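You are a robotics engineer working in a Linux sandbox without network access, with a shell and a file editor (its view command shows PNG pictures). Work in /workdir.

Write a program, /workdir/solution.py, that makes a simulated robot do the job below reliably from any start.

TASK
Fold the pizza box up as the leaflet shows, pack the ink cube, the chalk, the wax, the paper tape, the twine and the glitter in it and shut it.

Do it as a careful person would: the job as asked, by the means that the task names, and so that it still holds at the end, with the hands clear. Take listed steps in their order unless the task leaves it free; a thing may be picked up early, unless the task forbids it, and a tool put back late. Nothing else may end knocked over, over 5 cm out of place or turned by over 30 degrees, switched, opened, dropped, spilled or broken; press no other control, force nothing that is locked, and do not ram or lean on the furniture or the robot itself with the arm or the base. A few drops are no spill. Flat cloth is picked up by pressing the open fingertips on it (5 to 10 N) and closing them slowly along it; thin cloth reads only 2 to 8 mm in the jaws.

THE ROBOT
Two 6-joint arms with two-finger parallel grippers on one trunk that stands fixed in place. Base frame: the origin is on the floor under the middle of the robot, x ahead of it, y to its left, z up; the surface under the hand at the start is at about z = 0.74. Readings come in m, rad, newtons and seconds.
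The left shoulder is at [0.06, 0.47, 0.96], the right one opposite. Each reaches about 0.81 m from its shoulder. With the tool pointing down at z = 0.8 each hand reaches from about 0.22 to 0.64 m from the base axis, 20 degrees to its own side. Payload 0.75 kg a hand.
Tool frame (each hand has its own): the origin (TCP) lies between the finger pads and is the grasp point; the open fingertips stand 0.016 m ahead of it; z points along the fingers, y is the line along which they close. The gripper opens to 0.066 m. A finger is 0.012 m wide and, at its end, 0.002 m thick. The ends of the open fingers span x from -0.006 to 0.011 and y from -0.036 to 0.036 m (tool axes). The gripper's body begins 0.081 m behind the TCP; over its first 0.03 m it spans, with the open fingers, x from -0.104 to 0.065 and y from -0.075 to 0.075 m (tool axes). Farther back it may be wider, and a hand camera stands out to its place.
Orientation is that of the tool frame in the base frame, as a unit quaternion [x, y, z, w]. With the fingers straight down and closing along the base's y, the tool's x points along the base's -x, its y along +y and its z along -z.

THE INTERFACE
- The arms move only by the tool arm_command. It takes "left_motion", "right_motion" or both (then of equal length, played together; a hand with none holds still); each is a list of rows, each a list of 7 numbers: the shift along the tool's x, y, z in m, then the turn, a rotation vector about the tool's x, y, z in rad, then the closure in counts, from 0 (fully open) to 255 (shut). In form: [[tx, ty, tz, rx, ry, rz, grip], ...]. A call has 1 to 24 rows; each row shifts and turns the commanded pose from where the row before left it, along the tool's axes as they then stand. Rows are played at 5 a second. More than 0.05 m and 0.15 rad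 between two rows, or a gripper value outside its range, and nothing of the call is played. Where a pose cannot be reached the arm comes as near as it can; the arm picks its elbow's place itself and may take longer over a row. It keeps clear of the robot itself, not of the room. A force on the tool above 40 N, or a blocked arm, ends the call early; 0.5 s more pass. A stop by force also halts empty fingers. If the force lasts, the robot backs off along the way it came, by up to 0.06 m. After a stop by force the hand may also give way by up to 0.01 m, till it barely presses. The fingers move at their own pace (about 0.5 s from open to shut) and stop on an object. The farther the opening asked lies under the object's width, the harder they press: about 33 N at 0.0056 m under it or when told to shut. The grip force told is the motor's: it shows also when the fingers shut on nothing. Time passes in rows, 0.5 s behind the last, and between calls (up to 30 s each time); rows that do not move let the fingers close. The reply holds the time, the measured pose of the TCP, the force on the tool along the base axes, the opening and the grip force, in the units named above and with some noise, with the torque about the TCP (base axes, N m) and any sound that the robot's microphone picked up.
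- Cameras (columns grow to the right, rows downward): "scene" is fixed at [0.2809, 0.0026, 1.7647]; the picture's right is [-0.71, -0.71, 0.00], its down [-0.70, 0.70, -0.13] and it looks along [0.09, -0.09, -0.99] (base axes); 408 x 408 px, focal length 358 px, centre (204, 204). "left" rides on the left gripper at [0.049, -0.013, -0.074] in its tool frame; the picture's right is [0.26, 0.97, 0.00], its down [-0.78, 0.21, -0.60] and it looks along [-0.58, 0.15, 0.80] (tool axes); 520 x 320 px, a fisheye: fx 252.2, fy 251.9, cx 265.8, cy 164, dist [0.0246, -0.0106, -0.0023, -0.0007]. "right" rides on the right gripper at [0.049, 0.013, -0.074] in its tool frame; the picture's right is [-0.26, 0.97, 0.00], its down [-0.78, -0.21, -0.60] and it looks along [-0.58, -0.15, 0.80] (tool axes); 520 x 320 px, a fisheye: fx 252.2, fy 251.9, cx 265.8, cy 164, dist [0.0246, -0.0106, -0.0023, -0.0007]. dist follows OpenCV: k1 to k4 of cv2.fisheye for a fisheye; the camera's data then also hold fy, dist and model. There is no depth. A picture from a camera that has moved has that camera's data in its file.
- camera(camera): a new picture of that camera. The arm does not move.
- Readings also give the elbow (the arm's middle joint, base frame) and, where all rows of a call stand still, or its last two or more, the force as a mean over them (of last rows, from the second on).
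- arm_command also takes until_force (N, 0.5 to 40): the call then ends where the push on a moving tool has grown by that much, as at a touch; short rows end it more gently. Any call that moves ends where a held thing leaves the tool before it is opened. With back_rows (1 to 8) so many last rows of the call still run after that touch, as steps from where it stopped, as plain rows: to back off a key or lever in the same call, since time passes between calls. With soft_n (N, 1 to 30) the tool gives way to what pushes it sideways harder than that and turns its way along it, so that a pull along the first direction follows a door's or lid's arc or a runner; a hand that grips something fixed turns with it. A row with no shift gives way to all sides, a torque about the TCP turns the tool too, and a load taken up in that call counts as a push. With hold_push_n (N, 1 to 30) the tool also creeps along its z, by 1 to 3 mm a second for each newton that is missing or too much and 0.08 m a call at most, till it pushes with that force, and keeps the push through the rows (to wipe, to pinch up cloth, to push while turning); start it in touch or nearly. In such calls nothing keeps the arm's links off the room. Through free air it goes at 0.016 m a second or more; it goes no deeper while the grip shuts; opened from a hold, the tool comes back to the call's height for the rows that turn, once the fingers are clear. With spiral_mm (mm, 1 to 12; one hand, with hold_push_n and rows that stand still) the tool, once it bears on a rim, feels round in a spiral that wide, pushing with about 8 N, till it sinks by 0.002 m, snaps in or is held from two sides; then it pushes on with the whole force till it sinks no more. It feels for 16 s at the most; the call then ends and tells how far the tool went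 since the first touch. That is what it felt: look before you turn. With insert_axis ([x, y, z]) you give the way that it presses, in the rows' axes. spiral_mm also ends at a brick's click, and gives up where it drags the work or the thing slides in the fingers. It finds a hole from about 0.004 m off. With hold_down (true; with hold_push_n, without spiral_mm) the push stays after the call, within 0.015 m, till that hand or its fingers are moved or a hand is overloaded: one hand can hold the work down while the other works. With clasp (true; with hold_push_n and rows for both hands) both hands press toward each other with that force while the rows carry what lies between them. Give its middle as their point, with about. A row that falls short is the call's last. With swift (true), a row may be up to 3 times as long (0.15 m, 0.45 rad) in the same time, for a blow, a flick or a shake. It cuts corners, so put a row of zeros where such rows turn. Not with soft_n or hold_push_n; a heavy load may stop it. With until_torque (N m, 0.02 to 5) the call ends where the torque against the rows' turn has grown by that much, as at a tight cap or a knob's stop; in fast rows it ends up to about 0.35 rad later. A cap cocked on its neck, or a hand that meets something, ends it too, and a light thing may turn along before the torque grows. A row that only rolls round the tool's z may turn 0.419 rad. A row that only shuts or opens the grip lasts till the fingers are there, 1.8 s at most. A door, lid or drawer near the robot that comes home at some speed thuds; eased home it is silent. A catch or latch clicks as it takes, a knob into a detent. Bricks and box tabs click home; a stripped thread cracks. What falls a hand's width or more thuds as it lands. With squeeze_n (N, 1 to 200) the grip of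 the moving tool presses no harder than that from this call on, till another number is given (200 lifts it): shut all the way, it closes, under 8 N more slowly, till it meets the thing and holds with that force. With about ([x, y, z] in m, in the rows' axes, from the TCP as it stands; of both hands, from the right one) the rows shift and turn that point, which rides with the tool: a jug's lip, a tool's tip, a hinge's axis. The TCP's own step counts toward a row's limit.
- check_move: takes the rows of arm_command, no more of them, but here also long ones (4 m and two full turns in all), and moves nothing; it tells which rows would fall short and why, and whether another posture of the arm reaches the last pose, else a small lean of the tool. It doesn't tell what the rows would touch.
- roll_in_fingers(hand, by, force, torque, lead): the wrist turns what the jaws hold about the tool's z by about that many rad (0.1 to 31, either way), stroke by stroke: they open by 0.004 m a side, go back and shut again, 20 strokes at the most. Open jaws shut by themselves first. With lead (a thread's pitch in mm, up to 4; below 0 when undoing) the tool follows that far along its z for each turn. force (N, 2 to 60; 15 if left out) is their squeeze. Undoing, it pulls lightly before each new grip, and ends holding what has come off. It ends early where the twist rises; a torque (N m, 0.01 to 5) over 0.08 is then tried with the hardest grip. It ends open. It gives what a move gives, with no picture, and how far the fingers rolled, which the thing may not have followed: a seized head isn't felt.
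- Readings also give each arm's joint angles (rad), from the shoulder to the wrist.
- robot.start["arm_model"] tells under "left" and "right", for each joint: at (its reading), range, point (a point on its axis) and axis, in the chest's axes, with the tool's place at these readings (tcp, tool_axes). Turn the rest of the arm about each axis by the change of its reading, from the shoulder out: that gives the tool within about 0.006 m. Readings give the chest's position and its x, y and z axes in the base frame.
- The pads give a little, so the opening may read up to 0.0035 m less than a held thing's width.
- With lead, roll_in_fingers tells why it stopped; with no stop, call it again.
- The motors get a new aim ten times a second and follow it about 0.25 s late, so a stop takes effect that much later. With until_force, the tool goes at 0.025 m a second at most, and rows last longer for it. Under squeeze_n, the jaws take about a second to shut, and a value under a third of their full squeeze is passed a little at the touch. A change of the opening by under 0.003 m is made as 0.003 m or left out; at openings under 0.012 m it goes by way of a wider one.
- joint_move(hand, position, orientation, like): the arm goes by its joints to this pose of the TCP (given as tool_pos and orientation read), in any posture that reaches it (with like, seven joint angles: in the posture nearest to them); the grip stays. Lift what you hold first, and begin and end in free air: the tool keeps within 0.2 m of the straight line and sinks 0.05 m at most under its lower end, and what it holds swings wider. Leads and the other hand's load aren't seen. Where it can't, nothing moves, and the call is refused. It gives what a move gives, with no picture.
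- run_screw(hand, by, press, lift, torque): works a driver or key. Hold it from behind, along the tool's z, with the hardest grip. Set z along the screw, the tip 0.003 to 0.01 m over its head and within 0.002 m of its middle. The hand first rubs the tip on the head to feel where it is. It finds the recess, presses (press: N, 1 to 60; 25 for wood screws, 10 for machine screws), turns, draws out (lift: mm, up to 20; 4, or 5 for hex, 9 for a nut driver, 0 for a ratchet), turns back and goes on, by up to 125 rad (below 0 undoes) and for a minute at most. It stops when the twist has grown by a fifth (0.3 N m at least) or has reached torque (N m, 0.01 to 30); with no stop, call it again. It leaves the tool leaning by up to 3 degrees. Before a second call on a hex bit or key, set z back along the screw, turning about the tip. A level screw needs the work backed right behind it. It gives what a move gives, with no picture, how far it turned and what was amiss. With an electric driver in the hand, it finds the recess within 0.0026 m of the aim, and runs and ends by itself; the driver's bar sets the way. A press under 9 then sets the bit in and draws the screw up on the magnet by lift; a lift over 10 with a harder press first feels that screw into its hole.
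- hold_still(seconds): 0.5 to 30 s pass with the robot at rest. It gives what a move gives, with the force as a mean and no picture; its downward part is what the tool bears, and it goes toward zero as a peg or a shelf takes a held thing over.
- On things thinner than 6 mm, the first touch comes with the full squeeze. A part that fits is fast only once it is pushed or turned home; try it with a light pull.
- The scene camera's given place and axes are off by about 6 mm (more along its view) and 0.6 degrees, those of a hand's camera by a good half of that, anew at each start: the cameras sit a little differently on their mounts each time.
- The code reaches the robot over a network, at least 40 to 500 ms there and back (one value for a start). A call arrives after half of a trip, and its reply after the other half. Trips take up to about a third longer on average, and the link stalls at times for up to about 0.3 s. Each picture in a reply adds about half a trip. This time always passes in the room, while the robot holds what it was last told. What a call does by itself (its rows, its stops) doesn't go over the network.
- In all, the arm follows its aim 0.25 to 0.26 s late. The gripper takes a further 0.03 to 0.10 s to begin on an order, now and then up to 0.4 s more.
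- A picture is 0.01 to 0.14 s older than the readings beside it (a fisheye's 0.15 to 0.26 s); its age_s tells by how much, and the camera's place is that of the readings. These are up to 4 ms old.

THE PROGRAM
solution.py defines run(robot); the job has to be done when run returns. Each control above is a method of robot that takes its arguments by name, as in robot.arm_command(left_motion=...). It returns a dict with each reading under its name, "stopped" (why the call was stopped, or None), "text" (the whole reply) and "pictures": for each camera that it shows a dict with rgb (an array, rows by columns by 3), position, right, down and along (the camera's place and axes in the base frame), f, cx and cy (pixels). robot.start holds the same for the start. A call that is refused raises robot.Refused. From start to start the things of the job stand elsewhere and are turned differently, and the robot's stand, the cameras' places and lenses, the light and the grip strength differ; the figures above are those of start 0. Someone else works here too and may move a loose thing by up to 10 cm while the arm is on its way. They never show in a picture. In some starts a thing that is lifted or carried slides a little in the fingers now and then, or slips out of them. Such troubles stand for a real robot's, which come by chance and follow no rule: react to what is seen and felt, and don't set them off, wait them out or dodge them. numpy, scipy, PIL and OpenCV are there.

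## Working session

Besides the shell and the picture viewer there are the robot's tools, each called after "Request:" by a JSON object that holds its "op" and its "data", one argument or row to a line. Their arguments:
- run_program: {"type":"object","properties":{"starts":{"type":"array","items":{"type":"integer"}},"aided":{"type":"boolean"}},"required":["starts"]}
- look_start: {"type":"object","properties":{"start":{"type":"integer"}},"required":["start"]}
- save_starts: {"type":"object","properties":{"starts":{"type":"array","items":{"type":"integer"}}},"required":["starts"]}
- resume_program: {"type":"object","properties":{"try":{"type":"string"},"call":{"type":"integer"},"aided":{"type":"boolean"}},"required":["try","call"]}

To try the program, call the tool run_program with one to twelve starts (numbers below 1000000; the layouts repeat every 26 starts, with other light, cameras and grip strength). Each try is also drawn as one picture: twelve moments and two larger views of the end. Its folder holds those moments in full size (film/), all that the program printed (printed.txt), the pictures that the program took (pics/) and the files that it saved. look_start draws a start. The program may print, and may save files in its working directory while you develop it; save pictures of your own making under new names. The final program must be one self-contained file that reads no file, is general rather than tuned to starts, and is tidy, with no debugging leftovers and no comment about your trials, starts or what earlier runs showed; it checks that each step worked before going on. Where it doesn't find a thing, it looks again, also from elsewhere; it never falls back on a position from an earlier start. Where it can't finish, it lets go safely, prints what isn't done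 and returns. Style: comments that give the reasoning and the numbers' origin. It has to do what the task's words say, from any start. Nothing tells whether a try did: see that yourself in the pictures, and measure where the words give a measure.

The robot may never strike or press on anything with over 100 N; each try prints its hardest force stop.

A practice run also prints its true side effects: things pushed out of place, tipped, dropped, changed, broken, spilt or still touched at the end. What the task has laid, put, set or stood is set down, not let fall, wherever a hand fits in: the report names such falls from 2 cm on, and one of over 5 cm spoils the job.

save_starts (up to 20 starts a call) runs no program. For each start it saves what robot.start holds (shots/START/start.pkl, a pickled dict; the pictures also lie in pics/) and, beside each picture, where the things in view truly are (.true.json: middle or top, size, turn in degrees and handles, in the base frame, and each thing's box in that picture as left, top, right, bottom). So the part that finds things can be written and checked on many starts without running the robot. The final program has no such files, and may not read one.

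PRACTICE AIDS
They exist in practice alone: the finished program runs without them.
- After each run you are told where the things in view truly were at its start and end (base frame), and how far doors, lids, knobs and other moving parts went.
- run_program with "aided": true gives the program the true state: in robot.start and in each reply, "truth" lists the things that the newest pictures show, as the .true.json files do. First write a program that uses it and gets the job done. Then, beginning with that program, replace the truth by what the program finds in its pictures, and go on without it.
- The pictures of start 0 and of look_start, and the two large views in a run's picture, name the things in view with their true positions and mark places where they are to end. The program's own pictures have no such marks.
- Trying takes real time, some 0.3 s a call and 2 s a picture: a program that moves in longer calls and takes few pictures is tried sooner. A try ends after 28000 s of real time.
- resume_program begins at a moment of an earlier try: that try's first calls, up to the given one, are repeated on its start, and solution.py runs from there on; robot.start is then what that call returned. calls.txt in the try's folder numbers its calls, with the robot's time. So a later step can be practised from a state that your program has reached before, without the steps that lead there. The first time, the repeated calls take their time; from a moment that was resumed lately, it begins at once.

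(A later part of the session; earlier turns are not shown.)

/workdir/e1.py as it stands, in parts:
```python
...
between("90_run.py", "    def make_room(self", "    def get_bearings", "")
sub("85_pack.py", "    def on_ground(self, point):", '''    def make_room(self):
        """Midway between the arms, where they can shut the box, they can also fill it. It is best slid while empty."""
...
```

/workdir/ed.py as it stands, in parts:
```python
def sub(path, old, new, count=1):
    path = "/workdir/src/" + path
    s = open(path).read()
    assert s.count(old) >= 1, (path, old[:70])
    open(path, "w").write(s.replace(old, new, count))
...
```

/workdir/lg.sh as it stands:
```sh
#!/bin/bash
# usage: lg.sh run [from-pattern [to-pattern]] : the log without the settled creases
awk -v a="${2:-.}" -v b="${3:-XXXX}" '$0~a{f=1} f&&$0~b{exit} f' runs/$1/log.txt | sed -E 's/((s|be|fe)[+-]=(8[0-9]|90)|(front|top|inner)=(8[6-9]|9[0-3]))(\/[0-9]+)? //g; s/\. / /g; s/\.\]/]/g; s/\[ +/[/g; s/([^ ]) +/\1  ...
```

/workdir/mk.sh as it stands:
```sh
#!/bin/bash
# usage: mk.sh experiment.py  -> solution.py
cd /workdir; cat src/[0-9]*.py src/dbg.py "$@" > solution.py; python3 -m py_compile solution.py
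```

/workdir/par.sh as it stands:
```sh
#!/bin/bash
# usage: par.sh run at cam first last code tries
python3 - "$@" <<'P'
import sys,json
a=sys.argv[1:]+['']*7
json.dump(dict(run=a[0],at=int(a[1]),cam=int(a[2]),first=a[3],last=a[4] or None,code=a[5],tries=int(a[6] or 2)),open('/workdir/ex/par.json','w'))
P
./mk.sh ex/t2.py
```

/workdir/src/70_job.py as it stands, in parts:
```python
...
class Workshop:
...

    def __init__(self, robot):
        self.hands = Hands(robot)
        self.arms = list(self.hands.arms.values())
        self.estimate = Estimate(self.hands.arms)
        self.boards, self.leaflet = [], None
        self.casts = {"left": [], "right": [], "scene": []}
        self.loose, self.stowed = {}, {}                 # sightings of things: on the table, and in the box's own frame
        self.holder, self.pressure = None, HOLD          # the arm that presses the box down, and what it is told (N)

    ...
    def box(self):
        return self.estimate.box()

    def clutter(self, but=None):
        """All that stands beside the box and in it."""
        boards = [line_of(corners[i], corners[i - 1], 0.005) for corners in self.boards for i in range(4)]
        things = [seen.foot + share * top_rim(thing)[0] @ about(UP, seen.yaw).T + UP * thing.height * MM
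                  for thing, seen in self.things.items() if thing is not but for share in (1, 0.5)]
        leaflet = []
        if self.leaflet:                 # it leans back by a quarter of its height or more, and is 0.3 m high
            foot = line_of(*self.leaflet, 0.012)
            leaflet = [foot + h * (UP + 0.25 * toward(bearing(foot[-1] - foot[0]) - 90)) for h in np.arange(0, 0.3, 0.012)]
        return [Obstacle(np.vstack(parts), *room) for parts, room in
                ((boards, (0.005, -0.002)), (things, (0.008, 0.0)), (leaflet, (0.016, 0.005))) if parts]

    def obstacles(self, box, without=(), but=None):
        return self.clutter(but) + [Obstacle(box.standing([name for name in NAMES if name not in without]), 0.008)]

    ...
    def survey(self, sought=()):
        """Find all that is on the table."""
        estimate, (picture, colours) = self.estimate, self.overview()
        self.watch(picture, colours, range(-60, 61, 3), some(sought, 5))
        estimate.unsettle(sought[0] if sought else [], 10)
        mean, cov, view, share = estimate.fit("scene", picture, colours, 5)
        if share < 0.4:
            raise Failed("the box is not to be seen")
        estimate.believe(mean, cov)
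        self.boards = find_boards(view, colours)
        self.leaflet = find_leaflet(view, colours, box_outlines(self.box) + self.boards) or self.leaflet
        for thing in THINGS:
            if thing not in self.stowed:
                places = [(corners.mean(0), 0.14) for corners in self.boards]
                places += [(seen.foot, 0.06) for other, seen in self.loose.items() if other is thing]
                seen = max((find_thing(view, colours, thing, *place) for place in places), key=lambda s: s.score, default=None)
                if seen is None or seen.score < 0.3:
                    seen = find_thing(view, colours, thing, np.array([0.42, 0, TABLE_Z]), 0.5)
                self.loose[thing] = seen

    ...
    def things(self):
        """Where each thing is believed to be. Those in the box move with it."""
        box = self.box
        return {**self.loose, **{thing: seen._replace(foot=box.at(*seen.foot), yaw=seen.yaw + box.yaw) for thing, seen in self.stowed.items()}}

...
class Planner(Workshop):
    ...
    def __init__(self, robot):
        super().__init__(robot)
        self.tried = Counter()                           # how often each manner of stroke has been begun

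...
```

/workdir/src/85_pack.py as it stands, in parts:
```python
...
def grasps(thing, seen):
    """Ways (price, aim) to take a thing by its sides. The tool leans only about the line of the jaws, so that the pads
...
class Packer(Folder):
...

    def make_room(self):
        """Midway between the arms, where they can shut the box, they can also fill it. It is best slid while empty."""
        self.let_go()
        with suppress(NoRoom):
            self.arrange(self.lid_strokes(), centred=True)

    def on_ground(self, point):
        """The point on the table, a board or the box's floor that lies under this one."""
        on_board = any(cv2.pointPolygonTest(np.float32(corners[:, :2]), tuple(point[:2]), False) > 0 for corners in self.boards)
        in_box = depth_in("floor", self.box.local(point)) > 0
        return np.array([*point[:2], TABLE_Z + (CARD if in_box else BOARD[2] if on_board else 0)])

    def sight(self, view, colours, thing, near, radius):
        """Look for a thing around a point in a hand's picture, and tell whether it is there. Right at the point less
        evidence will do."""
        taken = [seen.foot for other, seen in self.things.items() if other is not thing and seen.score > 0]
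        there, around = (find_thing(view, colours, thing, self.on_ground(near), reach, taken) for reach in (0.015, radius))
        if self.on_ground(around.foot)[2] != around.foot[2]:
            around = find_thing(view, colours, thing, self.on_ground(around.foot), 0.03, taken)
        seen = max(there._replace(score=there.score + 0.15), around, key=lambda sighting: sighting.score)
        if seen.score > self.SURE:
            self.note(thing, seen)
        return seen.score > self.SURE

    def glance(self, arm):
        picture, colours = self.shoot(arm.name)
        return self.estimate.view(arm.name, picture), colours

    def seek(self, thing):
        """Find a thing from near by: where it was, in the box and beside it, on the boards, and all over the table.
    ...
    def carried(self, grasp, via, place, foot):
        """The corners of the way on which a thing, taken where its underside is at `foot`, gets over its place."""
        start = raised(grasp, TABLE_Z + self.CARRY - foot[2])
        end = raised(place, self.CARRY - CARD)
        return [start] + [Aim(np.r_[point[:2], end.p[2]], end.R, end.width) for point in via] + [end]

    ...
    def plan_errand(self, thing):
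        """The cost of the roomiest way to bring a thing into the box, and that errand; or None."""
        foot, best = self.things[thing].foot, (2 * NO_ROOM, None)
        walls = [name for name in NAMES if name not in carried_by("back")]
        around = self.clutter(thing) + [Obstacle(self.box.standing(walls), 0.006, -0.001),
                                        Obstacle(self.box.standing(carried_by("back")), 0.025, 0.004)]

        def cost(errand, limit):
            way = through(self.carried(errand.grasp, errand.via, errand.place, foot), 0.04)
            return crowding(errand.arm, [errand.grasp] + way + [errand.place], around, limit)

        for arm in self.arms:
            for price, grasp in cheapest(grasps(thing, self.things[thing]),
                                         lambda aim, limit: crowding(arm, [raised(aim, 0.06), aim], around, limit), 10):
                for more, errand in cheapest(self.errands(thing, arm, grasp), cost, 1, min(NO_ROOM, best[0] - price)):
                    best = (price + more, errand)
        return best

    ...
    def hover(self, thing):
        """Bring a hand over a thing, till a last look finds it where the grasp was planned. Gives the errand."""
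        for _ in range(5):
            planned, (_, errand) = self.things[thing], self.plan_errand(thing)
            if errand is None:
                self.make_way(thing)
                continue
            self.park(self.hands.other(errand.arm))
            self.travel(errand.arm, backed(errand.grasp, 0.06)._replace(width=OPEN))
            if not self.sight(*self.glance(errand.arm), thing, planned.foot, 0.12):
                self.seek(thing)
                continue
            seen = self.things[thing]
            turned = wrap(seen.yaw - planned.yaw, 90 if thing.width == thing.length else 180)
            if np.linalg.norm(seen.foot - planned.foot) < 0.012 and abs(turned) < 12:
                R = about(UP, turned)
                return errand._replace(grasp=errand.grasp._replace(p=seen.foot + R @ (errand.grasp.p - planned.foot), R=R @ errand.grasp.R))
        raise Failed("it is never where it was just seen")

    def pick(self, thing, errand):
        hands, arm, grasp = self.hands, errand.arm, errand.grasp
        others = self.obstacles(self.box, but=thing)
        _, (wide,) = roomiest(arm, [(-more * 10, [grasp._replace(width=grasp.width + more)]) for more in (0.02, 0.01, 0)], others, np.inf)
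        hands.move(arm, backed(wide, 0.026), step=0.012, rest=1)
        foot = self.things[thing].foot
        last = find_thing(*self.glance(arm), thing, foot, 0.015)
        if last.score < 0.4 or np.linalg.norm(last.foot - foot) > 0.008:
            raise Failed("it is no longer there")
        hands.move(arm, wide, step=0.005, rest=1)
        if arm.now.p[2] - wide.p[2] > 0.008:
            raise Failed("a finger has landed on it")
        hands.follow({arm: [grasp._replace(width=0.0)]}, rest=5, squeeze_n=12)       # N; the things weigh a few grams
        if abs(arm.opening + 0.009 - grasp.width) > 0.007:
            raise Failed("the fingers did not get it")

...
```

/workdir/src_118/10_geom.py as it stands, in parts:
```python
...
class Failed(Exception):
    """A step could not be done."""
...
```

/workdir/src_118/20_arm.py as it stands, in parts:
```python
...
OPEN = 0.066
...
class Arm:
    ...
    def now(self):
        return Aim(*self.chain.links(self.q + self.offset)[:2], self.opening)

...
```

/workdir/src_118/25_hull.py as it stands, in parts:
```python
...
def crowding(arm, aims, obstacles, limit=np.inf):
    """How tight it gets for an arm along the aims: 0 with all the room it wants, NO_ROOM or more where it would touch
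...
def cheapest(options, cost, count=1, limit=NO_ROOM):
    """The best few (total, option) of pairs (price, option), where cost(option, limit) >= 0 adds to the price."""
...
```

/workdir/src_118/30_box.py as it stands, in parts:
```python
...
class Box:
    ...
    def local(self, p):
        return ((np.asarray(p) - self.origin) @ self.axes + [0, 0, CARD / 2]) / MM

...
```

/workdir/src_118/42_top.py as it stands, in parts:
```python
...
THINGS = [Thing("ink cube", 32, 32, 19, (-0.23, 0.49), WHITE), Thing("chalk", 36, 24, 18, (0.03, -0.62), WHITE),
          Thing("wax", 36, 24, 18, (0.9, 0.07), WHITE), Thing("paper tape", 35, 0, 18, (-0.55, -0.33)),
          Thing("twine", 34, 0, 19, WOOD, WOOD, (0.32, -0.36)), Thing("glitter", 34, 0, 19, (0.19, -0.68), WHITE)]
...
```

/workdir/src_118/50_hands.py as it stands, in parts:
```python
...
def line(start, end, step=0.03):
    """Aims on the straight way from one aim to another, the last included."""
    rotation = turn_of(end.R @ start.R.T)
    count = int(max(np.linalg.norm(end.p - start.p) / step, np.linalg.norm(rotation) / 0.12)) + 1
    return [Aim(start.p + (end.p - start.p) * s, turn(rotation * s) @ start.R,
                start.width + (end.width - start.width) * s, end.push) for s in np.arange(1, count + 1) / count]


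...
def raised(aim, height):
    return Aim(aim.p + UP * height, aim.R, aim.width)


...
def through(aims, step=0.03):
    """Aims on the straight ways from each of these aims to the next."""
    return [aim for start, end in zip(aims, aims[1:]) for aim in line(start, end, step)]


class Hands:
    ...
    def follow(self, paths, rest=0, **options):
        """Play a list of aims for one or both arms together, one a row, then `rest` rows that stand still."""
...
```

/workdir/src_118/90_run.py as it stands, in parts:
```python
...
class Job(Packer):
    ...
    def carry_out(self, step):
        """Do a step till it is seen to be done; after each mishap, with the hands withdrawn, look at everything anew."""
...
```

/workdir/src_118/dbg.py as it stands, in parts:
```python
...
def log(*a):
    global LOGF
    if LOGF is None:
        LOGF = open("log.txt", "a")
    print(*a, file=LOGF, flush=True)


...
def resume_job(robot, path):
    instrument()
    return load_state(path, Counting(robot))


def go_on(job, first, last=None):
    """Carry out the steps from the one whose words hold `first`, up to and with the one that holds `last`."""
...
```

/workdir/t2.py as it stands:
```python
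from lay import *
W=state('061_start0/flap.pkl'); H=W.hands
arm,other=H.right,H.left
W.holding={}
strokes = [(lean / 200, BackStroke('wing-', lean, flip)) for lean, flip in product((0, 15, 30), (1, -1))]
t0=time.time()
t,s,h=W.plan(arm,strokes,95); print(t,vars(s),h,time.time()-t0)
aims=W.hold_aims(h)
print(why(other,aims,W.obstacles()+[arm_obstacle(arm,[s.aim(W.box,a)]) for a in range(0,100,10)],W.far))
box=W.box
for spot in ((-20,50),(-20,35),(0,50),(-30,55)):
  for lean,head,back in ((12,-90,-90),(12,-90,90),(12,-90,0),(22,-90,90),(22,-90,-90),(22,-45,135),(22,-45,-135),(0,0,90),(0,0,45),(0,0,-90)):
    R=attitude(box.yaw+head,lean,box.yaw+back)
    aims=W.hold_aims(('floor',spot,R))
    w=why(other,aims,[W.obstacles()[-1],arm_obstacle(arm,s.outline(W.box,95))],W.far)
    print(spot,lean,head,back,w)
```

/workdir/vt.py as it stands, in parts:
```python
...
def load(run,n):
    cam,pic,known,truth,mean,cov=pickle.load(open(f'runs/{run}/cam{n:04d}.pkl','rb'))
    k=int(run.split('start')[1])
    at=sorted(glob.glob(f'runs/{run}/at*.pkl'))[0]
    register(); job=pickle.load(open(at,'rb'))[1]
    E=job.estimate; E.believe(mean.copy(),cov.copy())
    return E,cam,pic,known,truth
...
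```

```bash
cd /workdir; ./lg.sh 119_start76 "pack the wax" "pack the paper" | grep -v "^ \[" | head -90
```

```text
== [489] t=1186 cpu=126 pack the wax
[489] errand 0.64 left (34, 0) via 1 lean 0 jaws 172 -> -180 0.1s
[492] sight wax False 0.81 [453 212 748] 82 local [161 184 8] err [-2 -4] -102 0
[494] sight wax True 1.05 [453 214 748] 81 local [162 186 8] err [-2 -2] -102 0
[494] errand 0.64 left (34, 0) via 1 lean 0 jaws 171 -> -180 0.2s
[496] sight wax False 1.05 [453 214 748] 81 local [162 186 8] err [-2 -2] -102 0
[498] sight wax True 1.04 [453 214 748] 80 local [162 186 8] err [-2 -2] -102 0
[498] errand 0.64 left (34, 0) via 1 lean 0 jaws 170 -> -180 0.2s
[500] sight wax False 1.04 [453 214 748] 80 local [162 186 8] err [-2 -2] -102 0
[502] sight wax True 1.04 [452 214 748] 82 local [161 187 8] err [-3 -2] -102 0
[502] errand 0.64 left (34, 0) via 1 lean 0 jaws 172 -> -180 0.2s
[504] sight wax False 1.04 [452 214 748] 82 local [161 187 8] err [-3 -2] -102 0
[506] sight wax True 1.01 [452 214 748] 74 local [161 187 8] err [-3 -2] -102 0
[506] errand 0.65 left (34, 0) via 1 lean 0 jaws 164 -> -180 0.1s
[508] sight wax False 1.01 [452 214 748] 74 local [161 187 8] err [-3 -2] -102 0
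[510] sight wax True 1.05 [452 214 748] 82 local [161 187 8] err [-3 -2] -102 0
PRINT pack the wax: it is never where it was just seen
[510] WITHDRAW 
[515] survey [332 0 11] 0.88 [-0.4 -1.9 0.7] boards 2 leaflet [[663.0, -206.0], [695.0, 263.0]] ink c:1.08/1 chalk:1.14/1 wax:0.80/4 paper:0.97/3 twine:0.89/3 glitt:0.96/4 5.4s
[517] look l ['back'] True 0.94 err [-1.6 -2.7 1.2] back=39/39 w+=90/90 0.6s
[517] errand 0.64 left (34, 0) via 1 lean 0 jaws 171 -> -180 0.1s
[520] sight wax False 0.80 [452 214 748] 81 local [161 186 8] err [-3 -2] -102 0
[522] sight wax True 1.04 [454 214 748] 78 local [162 186 8] err [-1 -2] -102 0
[522] errand 0.64 left (34, 0) via 1 lean 0 jaws 168 -> -180 0.2s
[524] sight wax False 1.04 [454 214 748] 78 local [162 186 8] err [-1 -2] -102 0
[526] sight wax True 1.05 [453 214 748] 81 local [162 187 8] err [-2 -2] -102 0
[526] errand 0.64 left (34, 0) via 1 lean 0 jaws 171 -> -180 0.1s
[528] sight wax False 1.05 [453 214 748] 81 local [162 187 8] err [-2 -2] -102 0
[530] sight wax True 1.04 [453 214 748] 81 local [162 187 8] err [-2 -2] -102 0
[530] errand 0.64 left (34, 0) via 1 lean 0 jaws 171 -> -180 0.2s
[532] sight wax False 1.04 [453 214 748] 81 local [162 187 8] err [-2 -2] -102 0
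[534] sight wax True 1.04 [453 214 748] 81 local [161 186 8] err [-2 -2] -102 0
[534] errand 0.64 left (34, 0) via 1 lean 0 jaws 171 -> -180 0.1s
[536] sight wax False 1.04 [453 214 748] 81 local [161 186 8] err [-2 -2] -102 0
[538] sight wax True 1.04 [453 215 748] 82 local [162 187 8] err [-2 -1] -102 0
PRINT pack the wax: it is never where it was just seen
[538] WITHDRAW 
[543] survey [332 -0 11] 0.95 [-0.5 -2.2 0.8] boards 2 leaflet [[662.0, -206.0], [695.0, 263.0]] ink c:1.08/1 chalk:1.14/2 wax:0.81/4 paper:0.97/3 twine:0.89/3 glitt:0.96/4 5.4s
[545] look l ['back'] True 0.93 err [-1.5 -2.8 1.2] back=39/39 w+=90/90 0.5s
[545] errand 0.64 left (34, 0) via 1 lean 0 jaws 171 -> -180 0.1s
[548] sight wax False 0.81 [452 214 748] 81 local [161 187 8] err [-3 -2] -102 0
[550] sight wax True 1.04 [454 214 748] 82 local [162 187 8] err [-1 -2] -102 0
[550] errand 0.63 left (34, 0) via 1 lean 0 jaws 172 -> -180 0.1s
[552] sight wax False 1.04 [454 214 748] 82 local [162 187 8] err [-1 -2] -102 0
[554] sight wax True 1.04 [453 215 748] 81 local [162 188 8] err [-2 -1] -102 0
[554] errand 0.64 left (34, 0) via 1 lean 0 jaws 171 -> -180 0.1s
[556] sight wax False 1.04 [453 215 748] 81 local [162 188 8] err [-2 -1] -102 0
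[558] sight wax True 1.04 [454 214 748] 80 local [162 187 8] err [-1 -2] -102 0
[558] errand 0.64 left (34, 0) via 1 lean 0 jaws 170 -> -180 0.1s
[560] sight wax False 1.04 [454 214 748] 80 local [162 187 8] err [-1 -2] -102 0
[562] sight wax True 1.05 [454 214 748] 81 local [162 187 8] err [-1 -2] -102 0
[562] errand 0.64 left (34, 0) via 1 lean 0 jaws 171 -> -180 0.1s
[564] sight wax False 1.05 [454 214 748] 81 local [162 187 8] err [-1 -2] -102 0
[566] sight wax True 1.05 [454 214 748] 80 local [162 187 8] err [-1 -2] -102 0
PRINT pack the wax: it is never where it was just seen
[566] WITHDRAW 
[571] survey [332 -0 11] 0.90 [-0.4 -2.1 0.8] boards 2 leaflet [[662.0, -206.0], [696.0, 272.0]] ink c:1.08/1 chalk:1.14/2 wax:0.80/4 paper:0.97/3 twine:0.89/3 glitt:0.96/4 5.7s
[574] look l ['back'] True 0.88 err [-1.7 -2.4 1.1] back=39/39 flap=62/63 w+=90/90 0.6s
[574] errand 0.63 left (34, 0) via 1 lean 0 jaws 172 -> -180 0.1s
[577] sight wax False 0.80 [452 214 748] 82 local [161 187 8] err [-3 -2] -102 0
[579] sight wax True 1.04 [454 215 748] 80 local [162 187 8] err [-1 -1] -102 0
[579] errand 0.64 left (34, 0) via 1 lean 0 jaws 170 -> -180 0.1s
[581] sight wax False 1.04 [454 215 748] 80 local [162 187 8] err [-1 -1] -102 0
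[583] sight wax True 1.03 [453 216 748] 76 local [161 188 8] err [-2 -0] -102 0
[583] errand 0.64 left (34, 0) via 1 lean 0 jaws 166 -> -180 0.2s
[585] sight wax False 1.03 [453 216 748] 76 local [161 188 8] err [-2 -0] -102 0
[587] sight wax True 1.04 [453 216 748] 84 local [161 188 8] err [-2 -0] -102 0
[587] errand 0.63 left (34, 0) via 1 lean 0 jaws 174 -> -180 0.1s
[589] sight wax False 1.04 [453 216 748] 84 local [161 188 8] err [-2 -0] -102 0
[591] sight wax True 1.03 [453 215 748] 82 local [162 188 8] err [-2 -1] -102 0
[591] errand 0.63 left (34, 0) via 1 lean 0 jaws 172 -> -180 0.1s
[593] sight wax False 1.03 [453 215 748] 82 local [162 188 8] err [-2 -1] -102 0
[595] sight wax True 1.04 [453 215 748] 84 local [161 187 8] err [-2 -1] -102 0
PRINT pack the wax: it is never where it was just seen
[595] WITHDRAW 
[600] survey [331 -0 11] 0.95 [-0.5 -2.1 0.8] boards 2 leaflet [[662.0, -206.0], [695.0, 264.0]] ink c:1.08/1 chalk:1.14/2 wax:0.80/4 paper:0.98/3 twine:0.88/3 glitt:0.96/4 5.5s
[603] look l ['back'] True 0.91 err [-1.3 -2.4 1.1] back=39/40 flap=62/63 w+=90/90 0.7s
[603] errand 0.63 left (34, 0) via 1 lean 0 jaws 172 -> -180 0.1s
[606] sight wax False 0.80 [452 214 748] 82 local [160 187 8] err [-3 -2] -102 0
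[608] sight wax True 1.02 [454 215 748] 80 local [162 188 8] err [-1 -1] -102 0
[608] errand 0.64 left (34, 0) via 1 lean 0 jaws 170 -> -180 0.2s
[610] sight wax False 1.02 [454 215 748] 80 local [162 188 8] err [-1 -1] -102 0
[612] sight wax True 1.04 [454 216 748] 80 local [162 188 8] err [-1 -0] -102 0
[612] errand 0.64 left (34, 0) via 1 lean 0 jaws 170 -> -180 0.2s
[614] sight wax False 1.04 [454 216 748] 80 local [162 188 8] err [-1 -0] -102 0
[616] sight wax True 1.02 [453 216 748] 76 local [161 188 8] err [-2 -0] -102 0
[616] errand 0.64 left (34, 0) via 1 lean 0 jaws 166 -> -180 0.2s
[618] sight wax True 0.73 [454 215 748] 78 local [162 188 8] err [-1 -1] -102 0
LAST wax 0.60 [-1 -1 0]
[624] look l True 0.95 err [-1.2 -1 1.2] back=39/40 0.3s
```

```bash
cd /workdir; cat > v76.py <<'E'
from lay import *
ims=[]
for n in (492,494,618):
    cam,pic,known,truth,mean,cov=pickle.load(open(f'runs/119_start76/cam{n:04d}.pkl','rb'))
    ims.append(cv2.resize(pic['rgb'][...,::-1],None,fx=1.0,fy=1.0))
    if n==492: crop=cv2.resize(pic['rgb'][30:150,190:330,::-1],None,fx=4.5,fy=4.5,interpolation=cv2.INTER_CUBIC)
top=np.hstack(ims); crop=np.pad(crop,((0,0),(0,top.shape[1]-crop.shape[1]),(0,0)))
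cv2.imwrite('v/76.png',np.vstack([top,crop]))
E
python3 v76.py; cat src/40_vision.py | sed -n 1,80p; grep -h "sight" runs/11[79]_*/log.txt | awk '{print $3,$4,$5,$6}' | sed -E 's/ \[.*//' | sort | awk '{k=$1; n=$NF; if(n+0<0.9) print}' | uniq -c | head -60
```

```text
# ---------------------------------------------------------------- pictures

class View:
    """A camera's lens, place and axes (columns: right, down, along)."""

    def __init__(self, picture, position=None, axes=None):
        self.picture = picture
        self.position = np.array(picture["position"]) if position is None else position
        self.axes = np.array([picture[k] for k in ("right", "down", "along")]).T if axes is None else axes

    def project(self, points):
        c, d = self.picture, (points - self.position) @ self.axes
        x, y, z = d[..., 0], d[..., 1], d[..., 2]
        if c.get("model") != "fisheye":
            return np.stack([c["cx"] + c["f"] * x / z, c["cy"] + c["f"] * y / z], -1)
        r = np.hypot(x, y) + 1e-12
        t = np.arctan2(r, z)
        t2, k = np.minimum(t * t, 2.5), c["dist"]
        scale = t * (1 + t2 * (k[0] + t2 * (k[1] + t2 * (k[2] + t2 * k[3])))) / r
        return np.stack([c["cx"] + c["f"] * scale * x, c["cy"] + c["fy"] * scale * y], -1)

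    def moved(self, x):
        """The view shifted by x[:3] and turned about itself by x[3:] (base axes)."""
        return View(self.picture, self.position + x[:3], turn(x[3:]) @ self.axes)


def sample(image, uv):
    """The image between its pixels; 0 outside it."""
    uv = uv.astype(np.float32)
    if uv.ndim == 2:
        return sample(image, uv[:, None])[:, 0]
    return cv2.remap(image, uv[..., 0], uv[..., 1], cv2.INTER_LINEAR)


def disc(radius):
    return cv2.getStructuringElement(cv2.MORPH_ELLIPSE, (2 * radius + 1, 2 * radius + 1))


class Colours:
    """What the finders need of a picture. The table, which is most of what is light in it and not burnt out, sets what
    counts as grey. `casts` gathers that over one camera's pictures, since a board may fill a single one."""

    def __init__(self, picture, casts):
        rgb = cv2.GaussianBlur(picture["rgb"].astype(np.float32), (0, 0), 0.7) + 4
        self.light = rgb.mean(-1)
        white = np.percentile(self.light, 90)
        cast = rgb / rgb[..., 1:2]
        plain = (self.light > 0.5 * white) & (cast[..., 0] * cast[..., 2] < 1.25) & (rgb.max(-1) < 253)
        if plain.any():
            casts.append(np.median(cast[plain], 0))
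        self.rgb = np.float32(rgb / (np.median(casts, 0) if casts else 1))
        burnt = rgb > 255
        self.rgb = np.where(burnt, np.maximum(self.rgb, self.rgb[..., 1:2]), self.rgb)
        red, green, blue = self.rgb.transpose(2, 0, 1)
        # Pink card has more red and blue than green; table and wood do not. The ratio holds in light and shade, the
        # difference keeps a blurred edge in its place. The card reads 0.35, but only half of that with its red burnt out.
        pink = np.log(red * blue / green ** 2)
        self.pink = np.where(burnt[..., 0] & ~burnt[..., 1], np.maximum(pink, np.minimum(2 * pink, 0.35)), pink)
        self.chroma = red + blue - 2 * green
        self.warm = np.log(red / blue)
        # The robot is dark and has no colour. So are the flutes in a cut edge and the shadow under it, but they form a
        # narrow strip, whereas all narrow parts of the robot lie near broad ones.
        dark = np.uint8((self.light < 0.4 * white) & (np.ptp(self.rgb, axis=-1) < 22))
        narrow, broad = (cv2.morphologyEx(dark, cv2.MORPH_OPEN, disc(radius)) for radius in (3, 8))
        robot = narrow & cv2.dilate(broad, disc(20))
        self.free = np.float32(1 - cv2.dilate(robot, disc(3), borderValue=1))


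Edges = namedtuple("Edges", "points panels uv normal")


def expected_edges(view, box, colours, names=NAMES):
    """Rim points of these panels at which pink gives way to something else for two pixels or more, and which the robot
    does not hide: point of the blank, panel, pixel, and the normal that leads away from the pink."""
    pick = np.flatnonzero(np.isin(RIM_PANEL, [NAMES.index(name) for name in names]))
    places = box.place(RIM_POINTS[pick], RIM_PANEL[pick])
    seen = sample(colours.free, view.project(places)) > 0.9
    pick, places = pick[seen], places[seen]
      4 chalk False 0.72
      4 chalk False 0.76
      4 chalk False 0.84
      1 chalk True 0.89
      1 ink cube True 0.85
      1 ink cube True 0.88
      1 ink cube True 0.89
      1 paper tape True 0.85
      1 twine False 0.87
      1 twine True 0.83
      1 twine True 0.86
      1 twine True 0.88
      4 wax False 0.43
      3 wax False 0.76
      3 wax False 0.80
      2 wax False 0.81
      1 wax True 0.73
      2 wax True 0.81
      1 wax True 0.84
```

View /workdir/v/76.png

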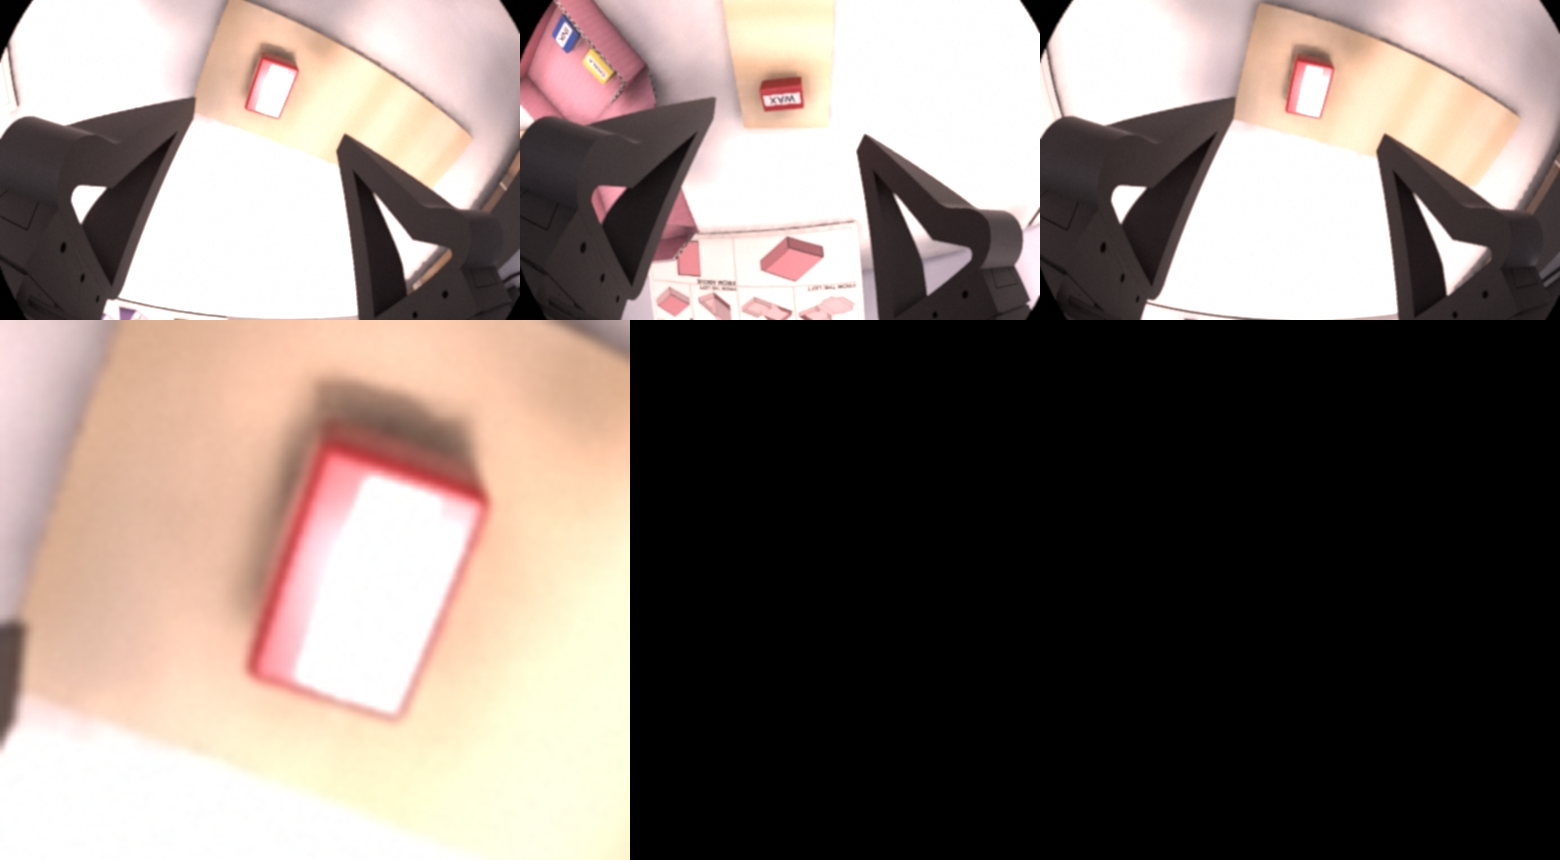

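```bash
cd /workdir; sed -n 1,91p src/10_geom.py | grep -n "^def \|^from\|^import" ; cat src/05_head.py; python3 - <<'E'
from ed import *
sub('85_pack.py','''    def make_room(self):''','''    def __init__(self, robot):
        super().__init__(robot)
        self.spent = {thing: [] for thing in THINGS}     # the tool's axes in the grasps that have been begun

    def make_room(self):''')
sub('85_pack.py','''        for arm in self.arms:
            for price, grasp in cheapest(grasps(thing, self.things[thing]),
                                         lambda aim, limit: crowding(arm, [raised(aim, 0.06), aim], around, limit), 10):
''','''        # After a grasp has failed, one that is turned from it by over 20 degrees escapes the same glare and the same snag.
        options = [(price + 0.4 * sum(np.trace(R.T @ aim.R) > 2.88 for R in self.spent[thing]), aim)
                   for price, aim in grasps(thing, self.things[thing])]
        for arm in self.arms:
            for price, grasp in cheapest(options, lambda aim, limit: crowding(arm, [raised(aim, 0.06), aim], around, limit), 10):
''')
sub('85_pack.py','''            if not self.sight(*self.glance(errand.arm), thing, planned.foot, 0.12):
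                self.seek(thing)
''','''            if not self.sight(*self.glance(errand.arm), thing, planned.foot, 0.12):
                self.spent[thing].append(errand.grasp.R)
                self.seek(thing)
''')
sub('85_pack.py','''        others = self.obstacles(self.box, but=thing)
''','''        self.spent[thing].append(grasp.R)
        others = self.obstacles(self.box, but=thing)
''')
E
cat > ex/drop.py <<'E'


def run(robot):
    import json
    P = json.load(open("/workdir/ex/par.json"))
    d = "/workdir/runs/" + P["run"]
    job = resume_job(robot, f"{d}/at{P['at']:04d}.pkl")
    job.__dict__.setdefault("spent", {thing: [] for thing in THINGS})
    H = job.hands
    offs = dict(zip([t.name for t in THINGS], eval(P["code"])))
    old = Packer.pick
    def pick(self, thing, errand):
        old(self, thing, errand)
        off = offs.pop(thing.name, None)
        if off is None: return
        arm, seen = errand.arm, self.things[thing]
        way = [aim._replace(width=0.0) for aim in self.carried(errand.grasp, errand.via, errand.place, seen.foot)]
        way = through(way, 0.002)
        k = next(i for i, a in enumerate(way) if abs(self.box.local(a.p)[1]) < 85 + off)
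        H.follow({arm: line(arm.goal, way[0], 0.01) + way[:k:8] + [way[k]]}, rest=1)
        H.follow({arm: [way[k]._replace(width=OPEN)]}, rest=5)
        self.glance(arm)
        log("DROPPED", thing.name, off, H.robot.truth.get(thing.name))
        self.loose[thing] = seen._replace(foot=self.on_ground(arm.now.p), score=0)
        raise Failed("dropped")
    Packer.pick = pick
    job.TRIES = P.get("tries", 2)
    steps = job.steps(job.arms)
    for s in steps:
        if s.what.startswith("pack"):
            job.carry_out(s)
    if P["last"]:
        go_on(job, "see that", P["last"])
E
grep "== " runs/119_start83/log.txt | tail -10;  grep "== " runs/119_start85/log.txt | tail -10
```

```text
1:import re
2:from collections import Counter, namedtuple
3:from contextlib import contextmanager, suppress
4:from functools import lru_cache, partial
5:from itertools import product
7:import cv2
8:import numpy as np
9:from scipy.spatial.transform import Rotation
38:def turn(v):
44:def turns(axis, angles):
51:def turn_of(R):
55:def about(axis, degrees):
59:def unit(v):
63:def wrap(angle, period=360.0):
67:def bearing(v):
72:def toward(degrees):
76:def attitude(heading, lean, back):
82:def line_of(a, b, step):
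87:def block(low, high, step):
"""Folds the pizza box as its leaflet shows, packs the six things in it and shuts it.

The arms are soft, and their readings are some degrees off. So all work is done in one belief about the arms' errors,
the cameras' errors, the box's pose and its fourteen creases, which every picture refines by the edges of the card.

One hand holds the box down while the other bends a panel. Folded card springs back, so each panel is bent well past
the angle at which it is to stay. For each step the stroke that leaves both hands the most room is picked, and where
none has enough, the box is slid to a better place first. Each step ends with a look at its result; after a mishap the
hands withdraw, everything is found anew and the step is done again.

Lengths are in metres, except places on the blank, which are in millimetres; angles are in degrees, except the joints'.
"""
== [413] t=996 cpu=118 raise the back wall
== [440] t=1080 cpu=134 make room for the lid
== [453] t=1117 cpu=139 pack the ink cube
== [467] t=1144 cpu=141 pack the chalk
== [483] t=1178 cpu=144 pack the wax
== [499] t=1214 cpu=146 pack the paper tape
== [515] t=1250 cpu=149 pack the twine
== [529] t=1281 cpu=153 pack the glitter
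== [544] t=1315 cpu=155 see that all is in the box
== [549] t=1329 cpu=157 shut the lid
== [430] t=983 cpu=112 raise the back wall
== [458] t=1064 cpu=121 make room for the lid
== [459] t=1066 cpu=121 pack the ink cube
== [476] t=1108 cpu=124 pack the chalk
== [505] t=1177 cpu=130 pack the wax
== [535] t=1252 cpu=142 pack the paper tape
== [551] t=1288 cpu=145 pack the twine
== [569] t=1330 cpu=149 pack the glitter
== [584] t=1363 cpu=151 see that all is in the box
== [588] t=1371 cpu=154 shut the lid
```

```bash
cd /workdir; ./par.sh 119_start83 453 0 x "" "[0,6,-7,0,8,-6]" 1; ./mk.sh ex/drop.py
```

```text
(no output)
```

Request:
{"op": "resume_program", "data": {
  "try": "119_start83",
  "call": 453,
  "aided": true
}}

```text
start 83: the program ran to its end; ended at 1919 s after 317 calls; force stops 0; side effects: none; picture: runs/120_start83/film.png
truly, at the start (base frame, m): pizza box middle [0.363, -0.042, 0.741], turned -59.0 degrees; ink cube middle [0.357, 0.234, 0.757], turned -58.0 degrees; pizza box inside top [0.364, -0.041, 0.743], turned -59.0 degrees; chalk middle [0.417, 0.28, 0.757], turned -53.0 degrees; wax middle [0.476, 0.325, 0.757], turned -48.0 degrees; paper tape middle [0.494, -0.257, 0.757], turned 99.0 degrees; twine middle [0.421, -0.275, 0.757], turned 104.0 degrees; glitter middle [0.349, -0.293, 0.757], turned 109.0 degrees; pizza box wall top middle [0.268, -0.1, 0.741], turned to -0.0 degrees (shut 90.0, open 0.0); pizza box front wall middle [0.287, -0.088, 0.741], turned to -0.0 degrees (shut 90.0, open 0.0); pizza box inner wall middle [0.249, -0.112, 0.741], turned to 0.0 degrees (shut 90.0, open 0.0); pizza box left side middle [0.308, 0.049, 0.741], turned to 0.0 degrees (shut 90.0, open 0.0); pizza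 box left front ear middle [0.231, 0.001, 0.741], turned to 0.0 degrees (shut 90.0, open 0.0); pizza box right front ear middle [0.341, -0.179, 0.741], turned to 0.0 degrees (shut 90.0, open 0.0); pizza box left back ear middle [0.383, 0.094, 0.741], turned to 0.0 degrees (shut 90.0, open 0.0); pizza box right side middle [0.418, -0.133, 0.741], turned to 0.0 degrees (shut 90.0, open 0.0)
truly, at the end (base frame, m): pizza box middle [0.322, 0.001, 0.741], turned -100.0 degrees; ink cube middle [0.357, 0.234, 0.757], turned -58.0 degrees; pizza box inside top [0.323, 0.001, 0.743], turned -100.0 degrees; chalk middle [0.417, 0.28, 0.757], turned -53.0 degrees; wax middle [0.476, 0.325, 0.757], turned -48.0 degrees; paper tape middle [0.494, -0.257, 0.757], turned 99.0 degrees; twine middle [0.421, -0.275, 0.757], turned 104.0 degrees; glitter middle [0.349, -0.293, 0.757], turned 109.0 degrees; second narrow board middle [0.421, -0.275, 0.744], turned 104.0 degrees; pizza box right lid wing middle [0.445, -0.102, 0.822], turned to 91.0 degrees (shut 90.0, open 0.0); pizza box right back ear middle [0.378, -0.073, 0.761], turned to 85.3 degrees (shut 90.0, open 0.0); pizza box right side middle [0.307, -0.084, 0.761], turned to 89.5 degrees (shut 90.0, open 0.0); first narrow board middle [0.417, 0.28, 0.744], turned -53.0 degrees; pizza box lid flap middle [0.509, -0.03, 0.867], turned to 63.9 degrees (shut 90.0, open 0.0); pizza box lid middle [0.466, -0.023, 0.81], turned to -0.1 degrees (shut 90.0, open 0.0); pizza box back wall middle [0.404, -0.013, 0.755], turned to 41.6 degrees (shut 90.0, open 0.0)
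truly, parts that move: pizza box wall top turns from 90 (shut) to 0 (open) degrees: -0 at the start, -0 to 98.1 on the way, 92.1 at the end; pizza box front wall turns from 90 (shut) to 0 (open) degrees: -0 at the start, -0.1 to 91 on the way, 89.2 at the end; pizza box inner wall turns from 90 (shut) to 0 (open) degrees: 0 at the start, -1.4 to 113.3 on the way, 86.9 at the end; pizza box left side turns from 90 (shut) to 0 (open) degrees: 0 at the start, 0 to 146.8 on the way, 89.5 at the end; pizza box left front ear turns from 90 (shut) to 0 (open) degrees: 0 at the start, -29 to 151.4 on the way, 89.5 at the end; pizza box right front ear turns from 90 (shut) to 0 (open) degrees: 0 at the start, -27.9 to 150.9 on the way, 89.5 at the end; pizza box left back ear turns from 90 (shut) to 0 (open) degrees: 0 at the start, -28.9 to 151.5 on the way, 85.6 at the end; pizza box right side turns from 90 (shut) to 0 (open) degrees: 0 at the start, 0 to 146.4 on the way, 89.5 at the end
pack the ink cube: it is not to be found
pack the chalk: it is not to be found
pack the wax: it is not to be found
pack the paper tape: it is not to be found
pack the twine: it is not to be found
pack the glitter: it is not to be found
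```

```bash
cd /workdir; head -30 runs/120_start83/log.txt | cut -c1-200; ls runs/120_start83/pics | head -12;  ./lg.sh 119_start83 "pack the ink" "pack the chalk" | head -20; sed -n 448,456p runs/119_start83/calls.txt
```

```text
== [453] t=0 cpu=1 pack the ink cube
[453] errand 0.69 left (-22, 50) via 0 lean 0 jaws 33 -> 0 0.9s
      [454] travel l [ -9. 232.  70.] lag [-1. -2. -1.] F [ 8. -7. -4.] o 66 | front=89 top=92 inner=87 s+=90 fe+=90 be+=86 w+=96 [ 6.  -0.2 -0.5]
[455] sight ink cube False 0.85 [363. 232. 748.] 33 local [ -8. 234.   8.] err [ 6. -2.] -58 0
[457] sight ink cube False 0.85 [363. 232. 748.] 33 local [ -8. 234.   8.] err [ 6. -2.] -58 0
[459] sight ink cube False 0.85 [363. 232. 748.] 33 local [ -8. 234.   8.] err [ 6. -2.] -58 0
[462] sight ink cube False 0.85 [363. 232. 748.] 33 local [ -8. 234.   8.] err [ 6. -2.] -58 0
[465] sight ink cube False 0.85 [363. 232. 748.] 33 local [ -8. 234.   8.] err [ 6. -2.] -58 0
      [468] travel r [-25.  66.  98.] lag [-4.  1.  2.] F [ -5. -11.   2.] o 66 | front=89 top=92 inner=87 back=42 s+=90 fe+=90 be+=86 fe-=90 [ 5.9 -0.2 -0.5]
[469] sight ink cube False 0.85 [363. 232. 748.] 33 local [ -8. 234.   8.] err [ 6. -2.] -58 0
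[471] sight ink cube False 0.85 [363. 232. 748.] 33 local [ -8. 234.   8.] err [ 6. -2.] -58 0
[475] sight ink cube False 0.85 [363. 232. 748.] 33 local [ -8. 234.   8.] err [ 6. -2.] -58 0
[479] sight ink cube False 0.85 [363. 232. 748.] 33 local [ -8. 234.   8.] err [ 6. -2.] -58 0
[482] sight ink cube False 0.85 [363. 232. 748.] 33 local [ -8. 234.   8.] err [ 6. -2.] -58 0
[484] sight ink cube False 0.85 [363. 232. 748.] 33 local [ -8. 234.   8.] err [ 6. -2.] -58 0
[487] sight ink cube False 0.85 [363. 232. 748.] 33 local [ -8. 234.   8.] err [ 6. -2.] -58 0
[490] sight ink cube False 0.85 [363. 232. 748.] 33 local [ -8. 234.   8.] err [ 6. -2.] -58 0
[493] sight ink cube False 0.85 [363. 232. 748.] 33 local [ -8. 234.   8.] err [ 6. -2.] -58 0
[496] sight ink cube False 0.85 [363. 232. 748.] 33 local [ -8. 234.   8.] err [ 6. -2.] -58 0
[499] sight ink cube False 0.85 [363. 232. 748.] 33 local [ -8. 234.   8.] err [ 6. -2.] -58 0
[502] sight ink cube False 0.85 [363. 232. 748.] 33 local [ -8. 234.   8.] err [ 6. -2.] -58 0
[505] sight ink cube False 0.85 [363. 232. 748.] 33 local [ -8. 234.   8.] err [ 6. -2.] -58 0
PRINT pack the ink cube: it is not to be found
== [505] t=1245 cpu=14 pack the chalk
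[505] errand 0.56 left (-22, 50) via 0 lean 0 jaws 59 -> 90 0.2s
      [507] travel l [ 42. 287.  71.] lag [-0. -3. -0.] F [-7.  4.  3.] o 66 | inner=87 back=42 s+=90 fe+=90 be+=86 w+=96 [ 6.  -0.2 -0.5]
[508] sight chalk False 0.85 [423. 278. 748.] 148 local [ 42. 290.   8.] err [ 6. -2.] -53 0
[510] sight chalk False 0.85 [423. 278. 748.] 148 local [ 42. 290.   8.] err [ 6. -2.] -53 0
[512] sight chalk False 0.85 [423. 278. 748.] 148 local [ 42. 290.   8.] err [ 6. -2.] -53 0
[515] sight chalk False 0.85 [423. 278. 748.] 148 local [ 42. 290.   8.] err [ 6. -2.] -53 0
506_left.json
506_left.png
508_left.json
508_left.png
510_left.json
510_left.png
513_left.json
513_left.png
516_right.json
516_right.png
519_left.json
519_left.png
== [453] t=1117 cpu=139 pack the ink cube
[453] errand 0.19 left (-22, 50) via 0 lean 0 jaws 33 -> 0 0.2s
 [454] travel l [-9 232 69] lag [-1 -2 -2] F [7 -8 -4] o 66 | w+=96 [6 -0.2 -0.5]
[455] sight ink cube True 1.13 [364 233 748] 32 local [-7 235 8] err [7 -1] -58 0
 [456] pick l [-9 233 35] lag [-2 -2 -2] F [0 -1 4] o 62 | back=42 w+=96 [6 -0.2 -0.5]
LAST ink cube 0.98 [-1 0 0]
 [458] pick l [-8 234 10] lag [-1 -1 -1] F [0 -1 4] o 62 | back=42 w+=96 [6 -0.2 -0.5]
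 [459] pick l [-9 234 9] lag [-1 -0 -2] F [-3 3 3] o 32 | back=42 w+=96 [6 -0.2 -0.5]
 [460] pack l [-23 48 63] lag [-1 -2 0] F [-7 10 1] o 32 | back=42 [6 -0.2 -0.5]
[461] look l True 0.66 err [5.2 1.4 -1.2] back=42/43 0.2s
 [462] set_down l [-24 48 4] lag [-2 -2 -0] F [-2 2 6] o 32 | back=42 [5.2 1.4 -1.2]
 [463] set_down l [-23 48 3] lag [-1 -2 -1] F [1 -0 4] o 40 | back=41 [7.2 0.4 -1.2]
 [464] set_down l [-23 47 54] lag [-1 -3 -0] F [2 -2 -6] o 40 | back=41 [7.2 0.4 -1.2]
 [465] set_down l [-22 47 66] lag [0 -3 2] F [1 -1 -5] o 66 | back=41 [7.2 0.4 -1.2]
[466] look l True 0.59 err [6.6 0.2 -0.7] back=41/43 0.3s
[467] sight ink cube True 1.11 [312 52 743] 80 local [-24 47 3] err [7 -2] -101 0
448 1107.1 s arm_command
449 1110.2 s arm_command
450 1113.4 s arm_command
451 1115.2 s arm_command
452 1116.9 s arm_command
453 1117.2 s camera
454 1121.6 s arm_command
455 1121.9 s camera
456 1124.8 s arm_command
```

```bash
cd /workdir; grep -n "is not thing\|is thing\|is not but" src/[0-9]*.py; sed -i 's/other is not thing/other != thing/; s/thing is not but/thing != but/; s/other is thing/other == thing/' src/[0-9]*.py; ./mk.sh ex/drop.py
```

```text
src/70_job.py:25:                  for thing, seen in self.things.items() if thing is not but for share in (1, 0.5)]
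src/70_job.py:183:                places += [(seen.foot, 0.06) for other, seen in self.loose.items() if other is thing]
src/85_pack.py:50:        taken = [seen.foot for other, seen in self.things.items() if other is not thing and seen.score > 0]
src/85_pack.py:78:        taken = [self.box.local(seen.foot)[:2] for other, seen in self.things.items() if other is not thing]
```

Request:
{"op": "resume_program", "data": {
  "try": "119_start83",
  "call": 453,
  "aided": true
}}

```text
start 83: the program ran to its end; ended at 1251 s after 58 calls; force stops 0; side effects: kit wax was dropped, not set down; kit paper was dropped, not set down; kit twine was dropped, not set down; kit glitter was dropped, not set down; ink cube was let fall 3 cm into its place; chalk was let fall 3 cm into its place; picture: runs/121_start83/film.png
truly, at the start (base frame, m): pizza box middle [0.363, -0.042, 0.741], turned -59.0 degrees; ink cube middle [0.357, 0.234, 0.757], turned -58.0 degrees; pizza box inside top [0.364, -0.041, 0.743], turned -59.0 degrees; chalk middle [0.417, 0.28, 0.757], turned -53.0 degrees; wax middle [0.476, 0.325, 0.757], turned -48.0 degrees; paper tape middle [0.494, -0.257, 0.757], turned 99.0 degrees; twine middle [0.421, -0.275, 0.757], turned 104.0 degrees; glitter middle [0.349, -0.293, 0.757], turned 109.0 degrees; pizza box wall top middle [0.268, -0.1, 0.741], turned to -0.0 degrees (shut 90.0, open 0.0); pizza box front wall middle [0.287, -0.088, 0.741], turned to -0.0 degrees (shut 90.0, open 0.0); pizza box inner wall middle [0.249, -0.112, 0.741], turned to 0.0 degrees (shut 90.0, open 0.0); pizza box left side middle [0.308, 0.049, 0.741], turned to 0.0 degrees (shut 90.0, open 0.0); pizza box left front ear middle [0.231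, 0.001, 0.741], turned to 0.0 degrees (shut 90.0, open 0.0); pizza box right front ear middle [0.341, -0.179, 0.741], turned to 0.0 degrees (shut 90.0, open 0.0); pizza box left back ear middle [0.383, 0.094, 0.741], turned to 0.0 degrees (shut 90.0, open 0.0); pizza box right side middle [0.418, -0.133, 0.741], turned to 0.0 degrees (shut 90.0, open 0.0)
truly, at the end (base frame, m): pizza box middle [0.322, 0.002, 0.741], turned -100.0 degrees; ink cube middle [0.314, 0.058, 0.759], turned 144.0 degrees; pizza box inside top [0.323, 0.001, 0.743], turned -100.0 degrees; chalk middle [0.413, 0.279, 0.757], turned -57.0 degrees; wax middle [0.365, 0.045, 0.752], turned -2.0 degrees; paper tape middle [0.334, -0.074, 0.761], turned 170.0 degrees; twine middle [0.318, -0.097, 0.757], turned 171.0 degrees; glitter middle [0.292, -0.037, 0.752], turned -98.0 degrees; pizza box right side middle [0.307, -0.084, 0.761], turned to 89.5 degrees (shut 90.0, open 0.0); pizza box right front ear middle [0.246, -0.049, 0.761], turned to 89.5 degrees (shut 90.0, open 0.0); pizza box right back ear middle [0.378, -0.073, 0.761], turned to 85.3 degrees (shut 90.0, open 0.0); pizza box wall top middle [0.257, 0.013, 0.78], turned to 92.1 degrees (shut 90.0, open 0.0); pizza box inner wall middle [0.26, 0.012, 0.761], turned to 86.9 degrees (shut 90.0, open 0.0); pizza box front wall middle [0.253, 0.013, 0.761], turned to 89.2 degrees (shut 90.0, open 0.0); pizza box back wall middle [0.404, -0.012, 0.755], turned to 41.6 degrees (shut 90.0, open 0.0); pizza box right lid wing middle [0.445, -0.102, 0.822], turned to 91.0 degrees (shut 90.0, open 0.0)
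truly, parts that move: pizza box wall top turns from 90 (shut) to 0 (open) degrees: -0 at the start, -0 to 92.1 on the way, 92.1 at the end; pizza box front wall turns from 90 (shut) to 0 (open) degrees: -0 at the start, -0 to 89.2 on the way, 89.2 at the end; pizza box inner wall turns from 90 (shut) to 0 (open) degrees: 0 at the start, 0 to 86.9 on the way, 86.9 at the end; pizza box left side turns from 90 (shut) to 0 (open) degrees: 0 at the start, 0 to 89.5 on the way, 89.5 at the end; pizza box left front ear turns from 90 (shut) to 0 (open) degrees: 0 at the start, 0 to 89.5 on the way, 89.5 at the end; pizza box right front ear turns from 90 (shut) to 0 (open) degrees: 0 at the start, 0 to 89.5 on the way, 89.5 at the end; pizza box left back ear turns from 90 (shut) to 0 (open) degrees: 0 at the start, 0 to 85.6 on the way, 85.5 at the end; pizza box right side turns from 90 (shut) to 0 (open) degrees: 0 at the start, 0 to 89.5 on the way, 89.5 at the end
pack the ink cube: dropped
pack the chalk: stopped in row 7 (left hand): the held thing left the tool
pack the wax: dropped
pack the paper tape: dropped
pack the twine: dropped
pack the glitter: dropped
```

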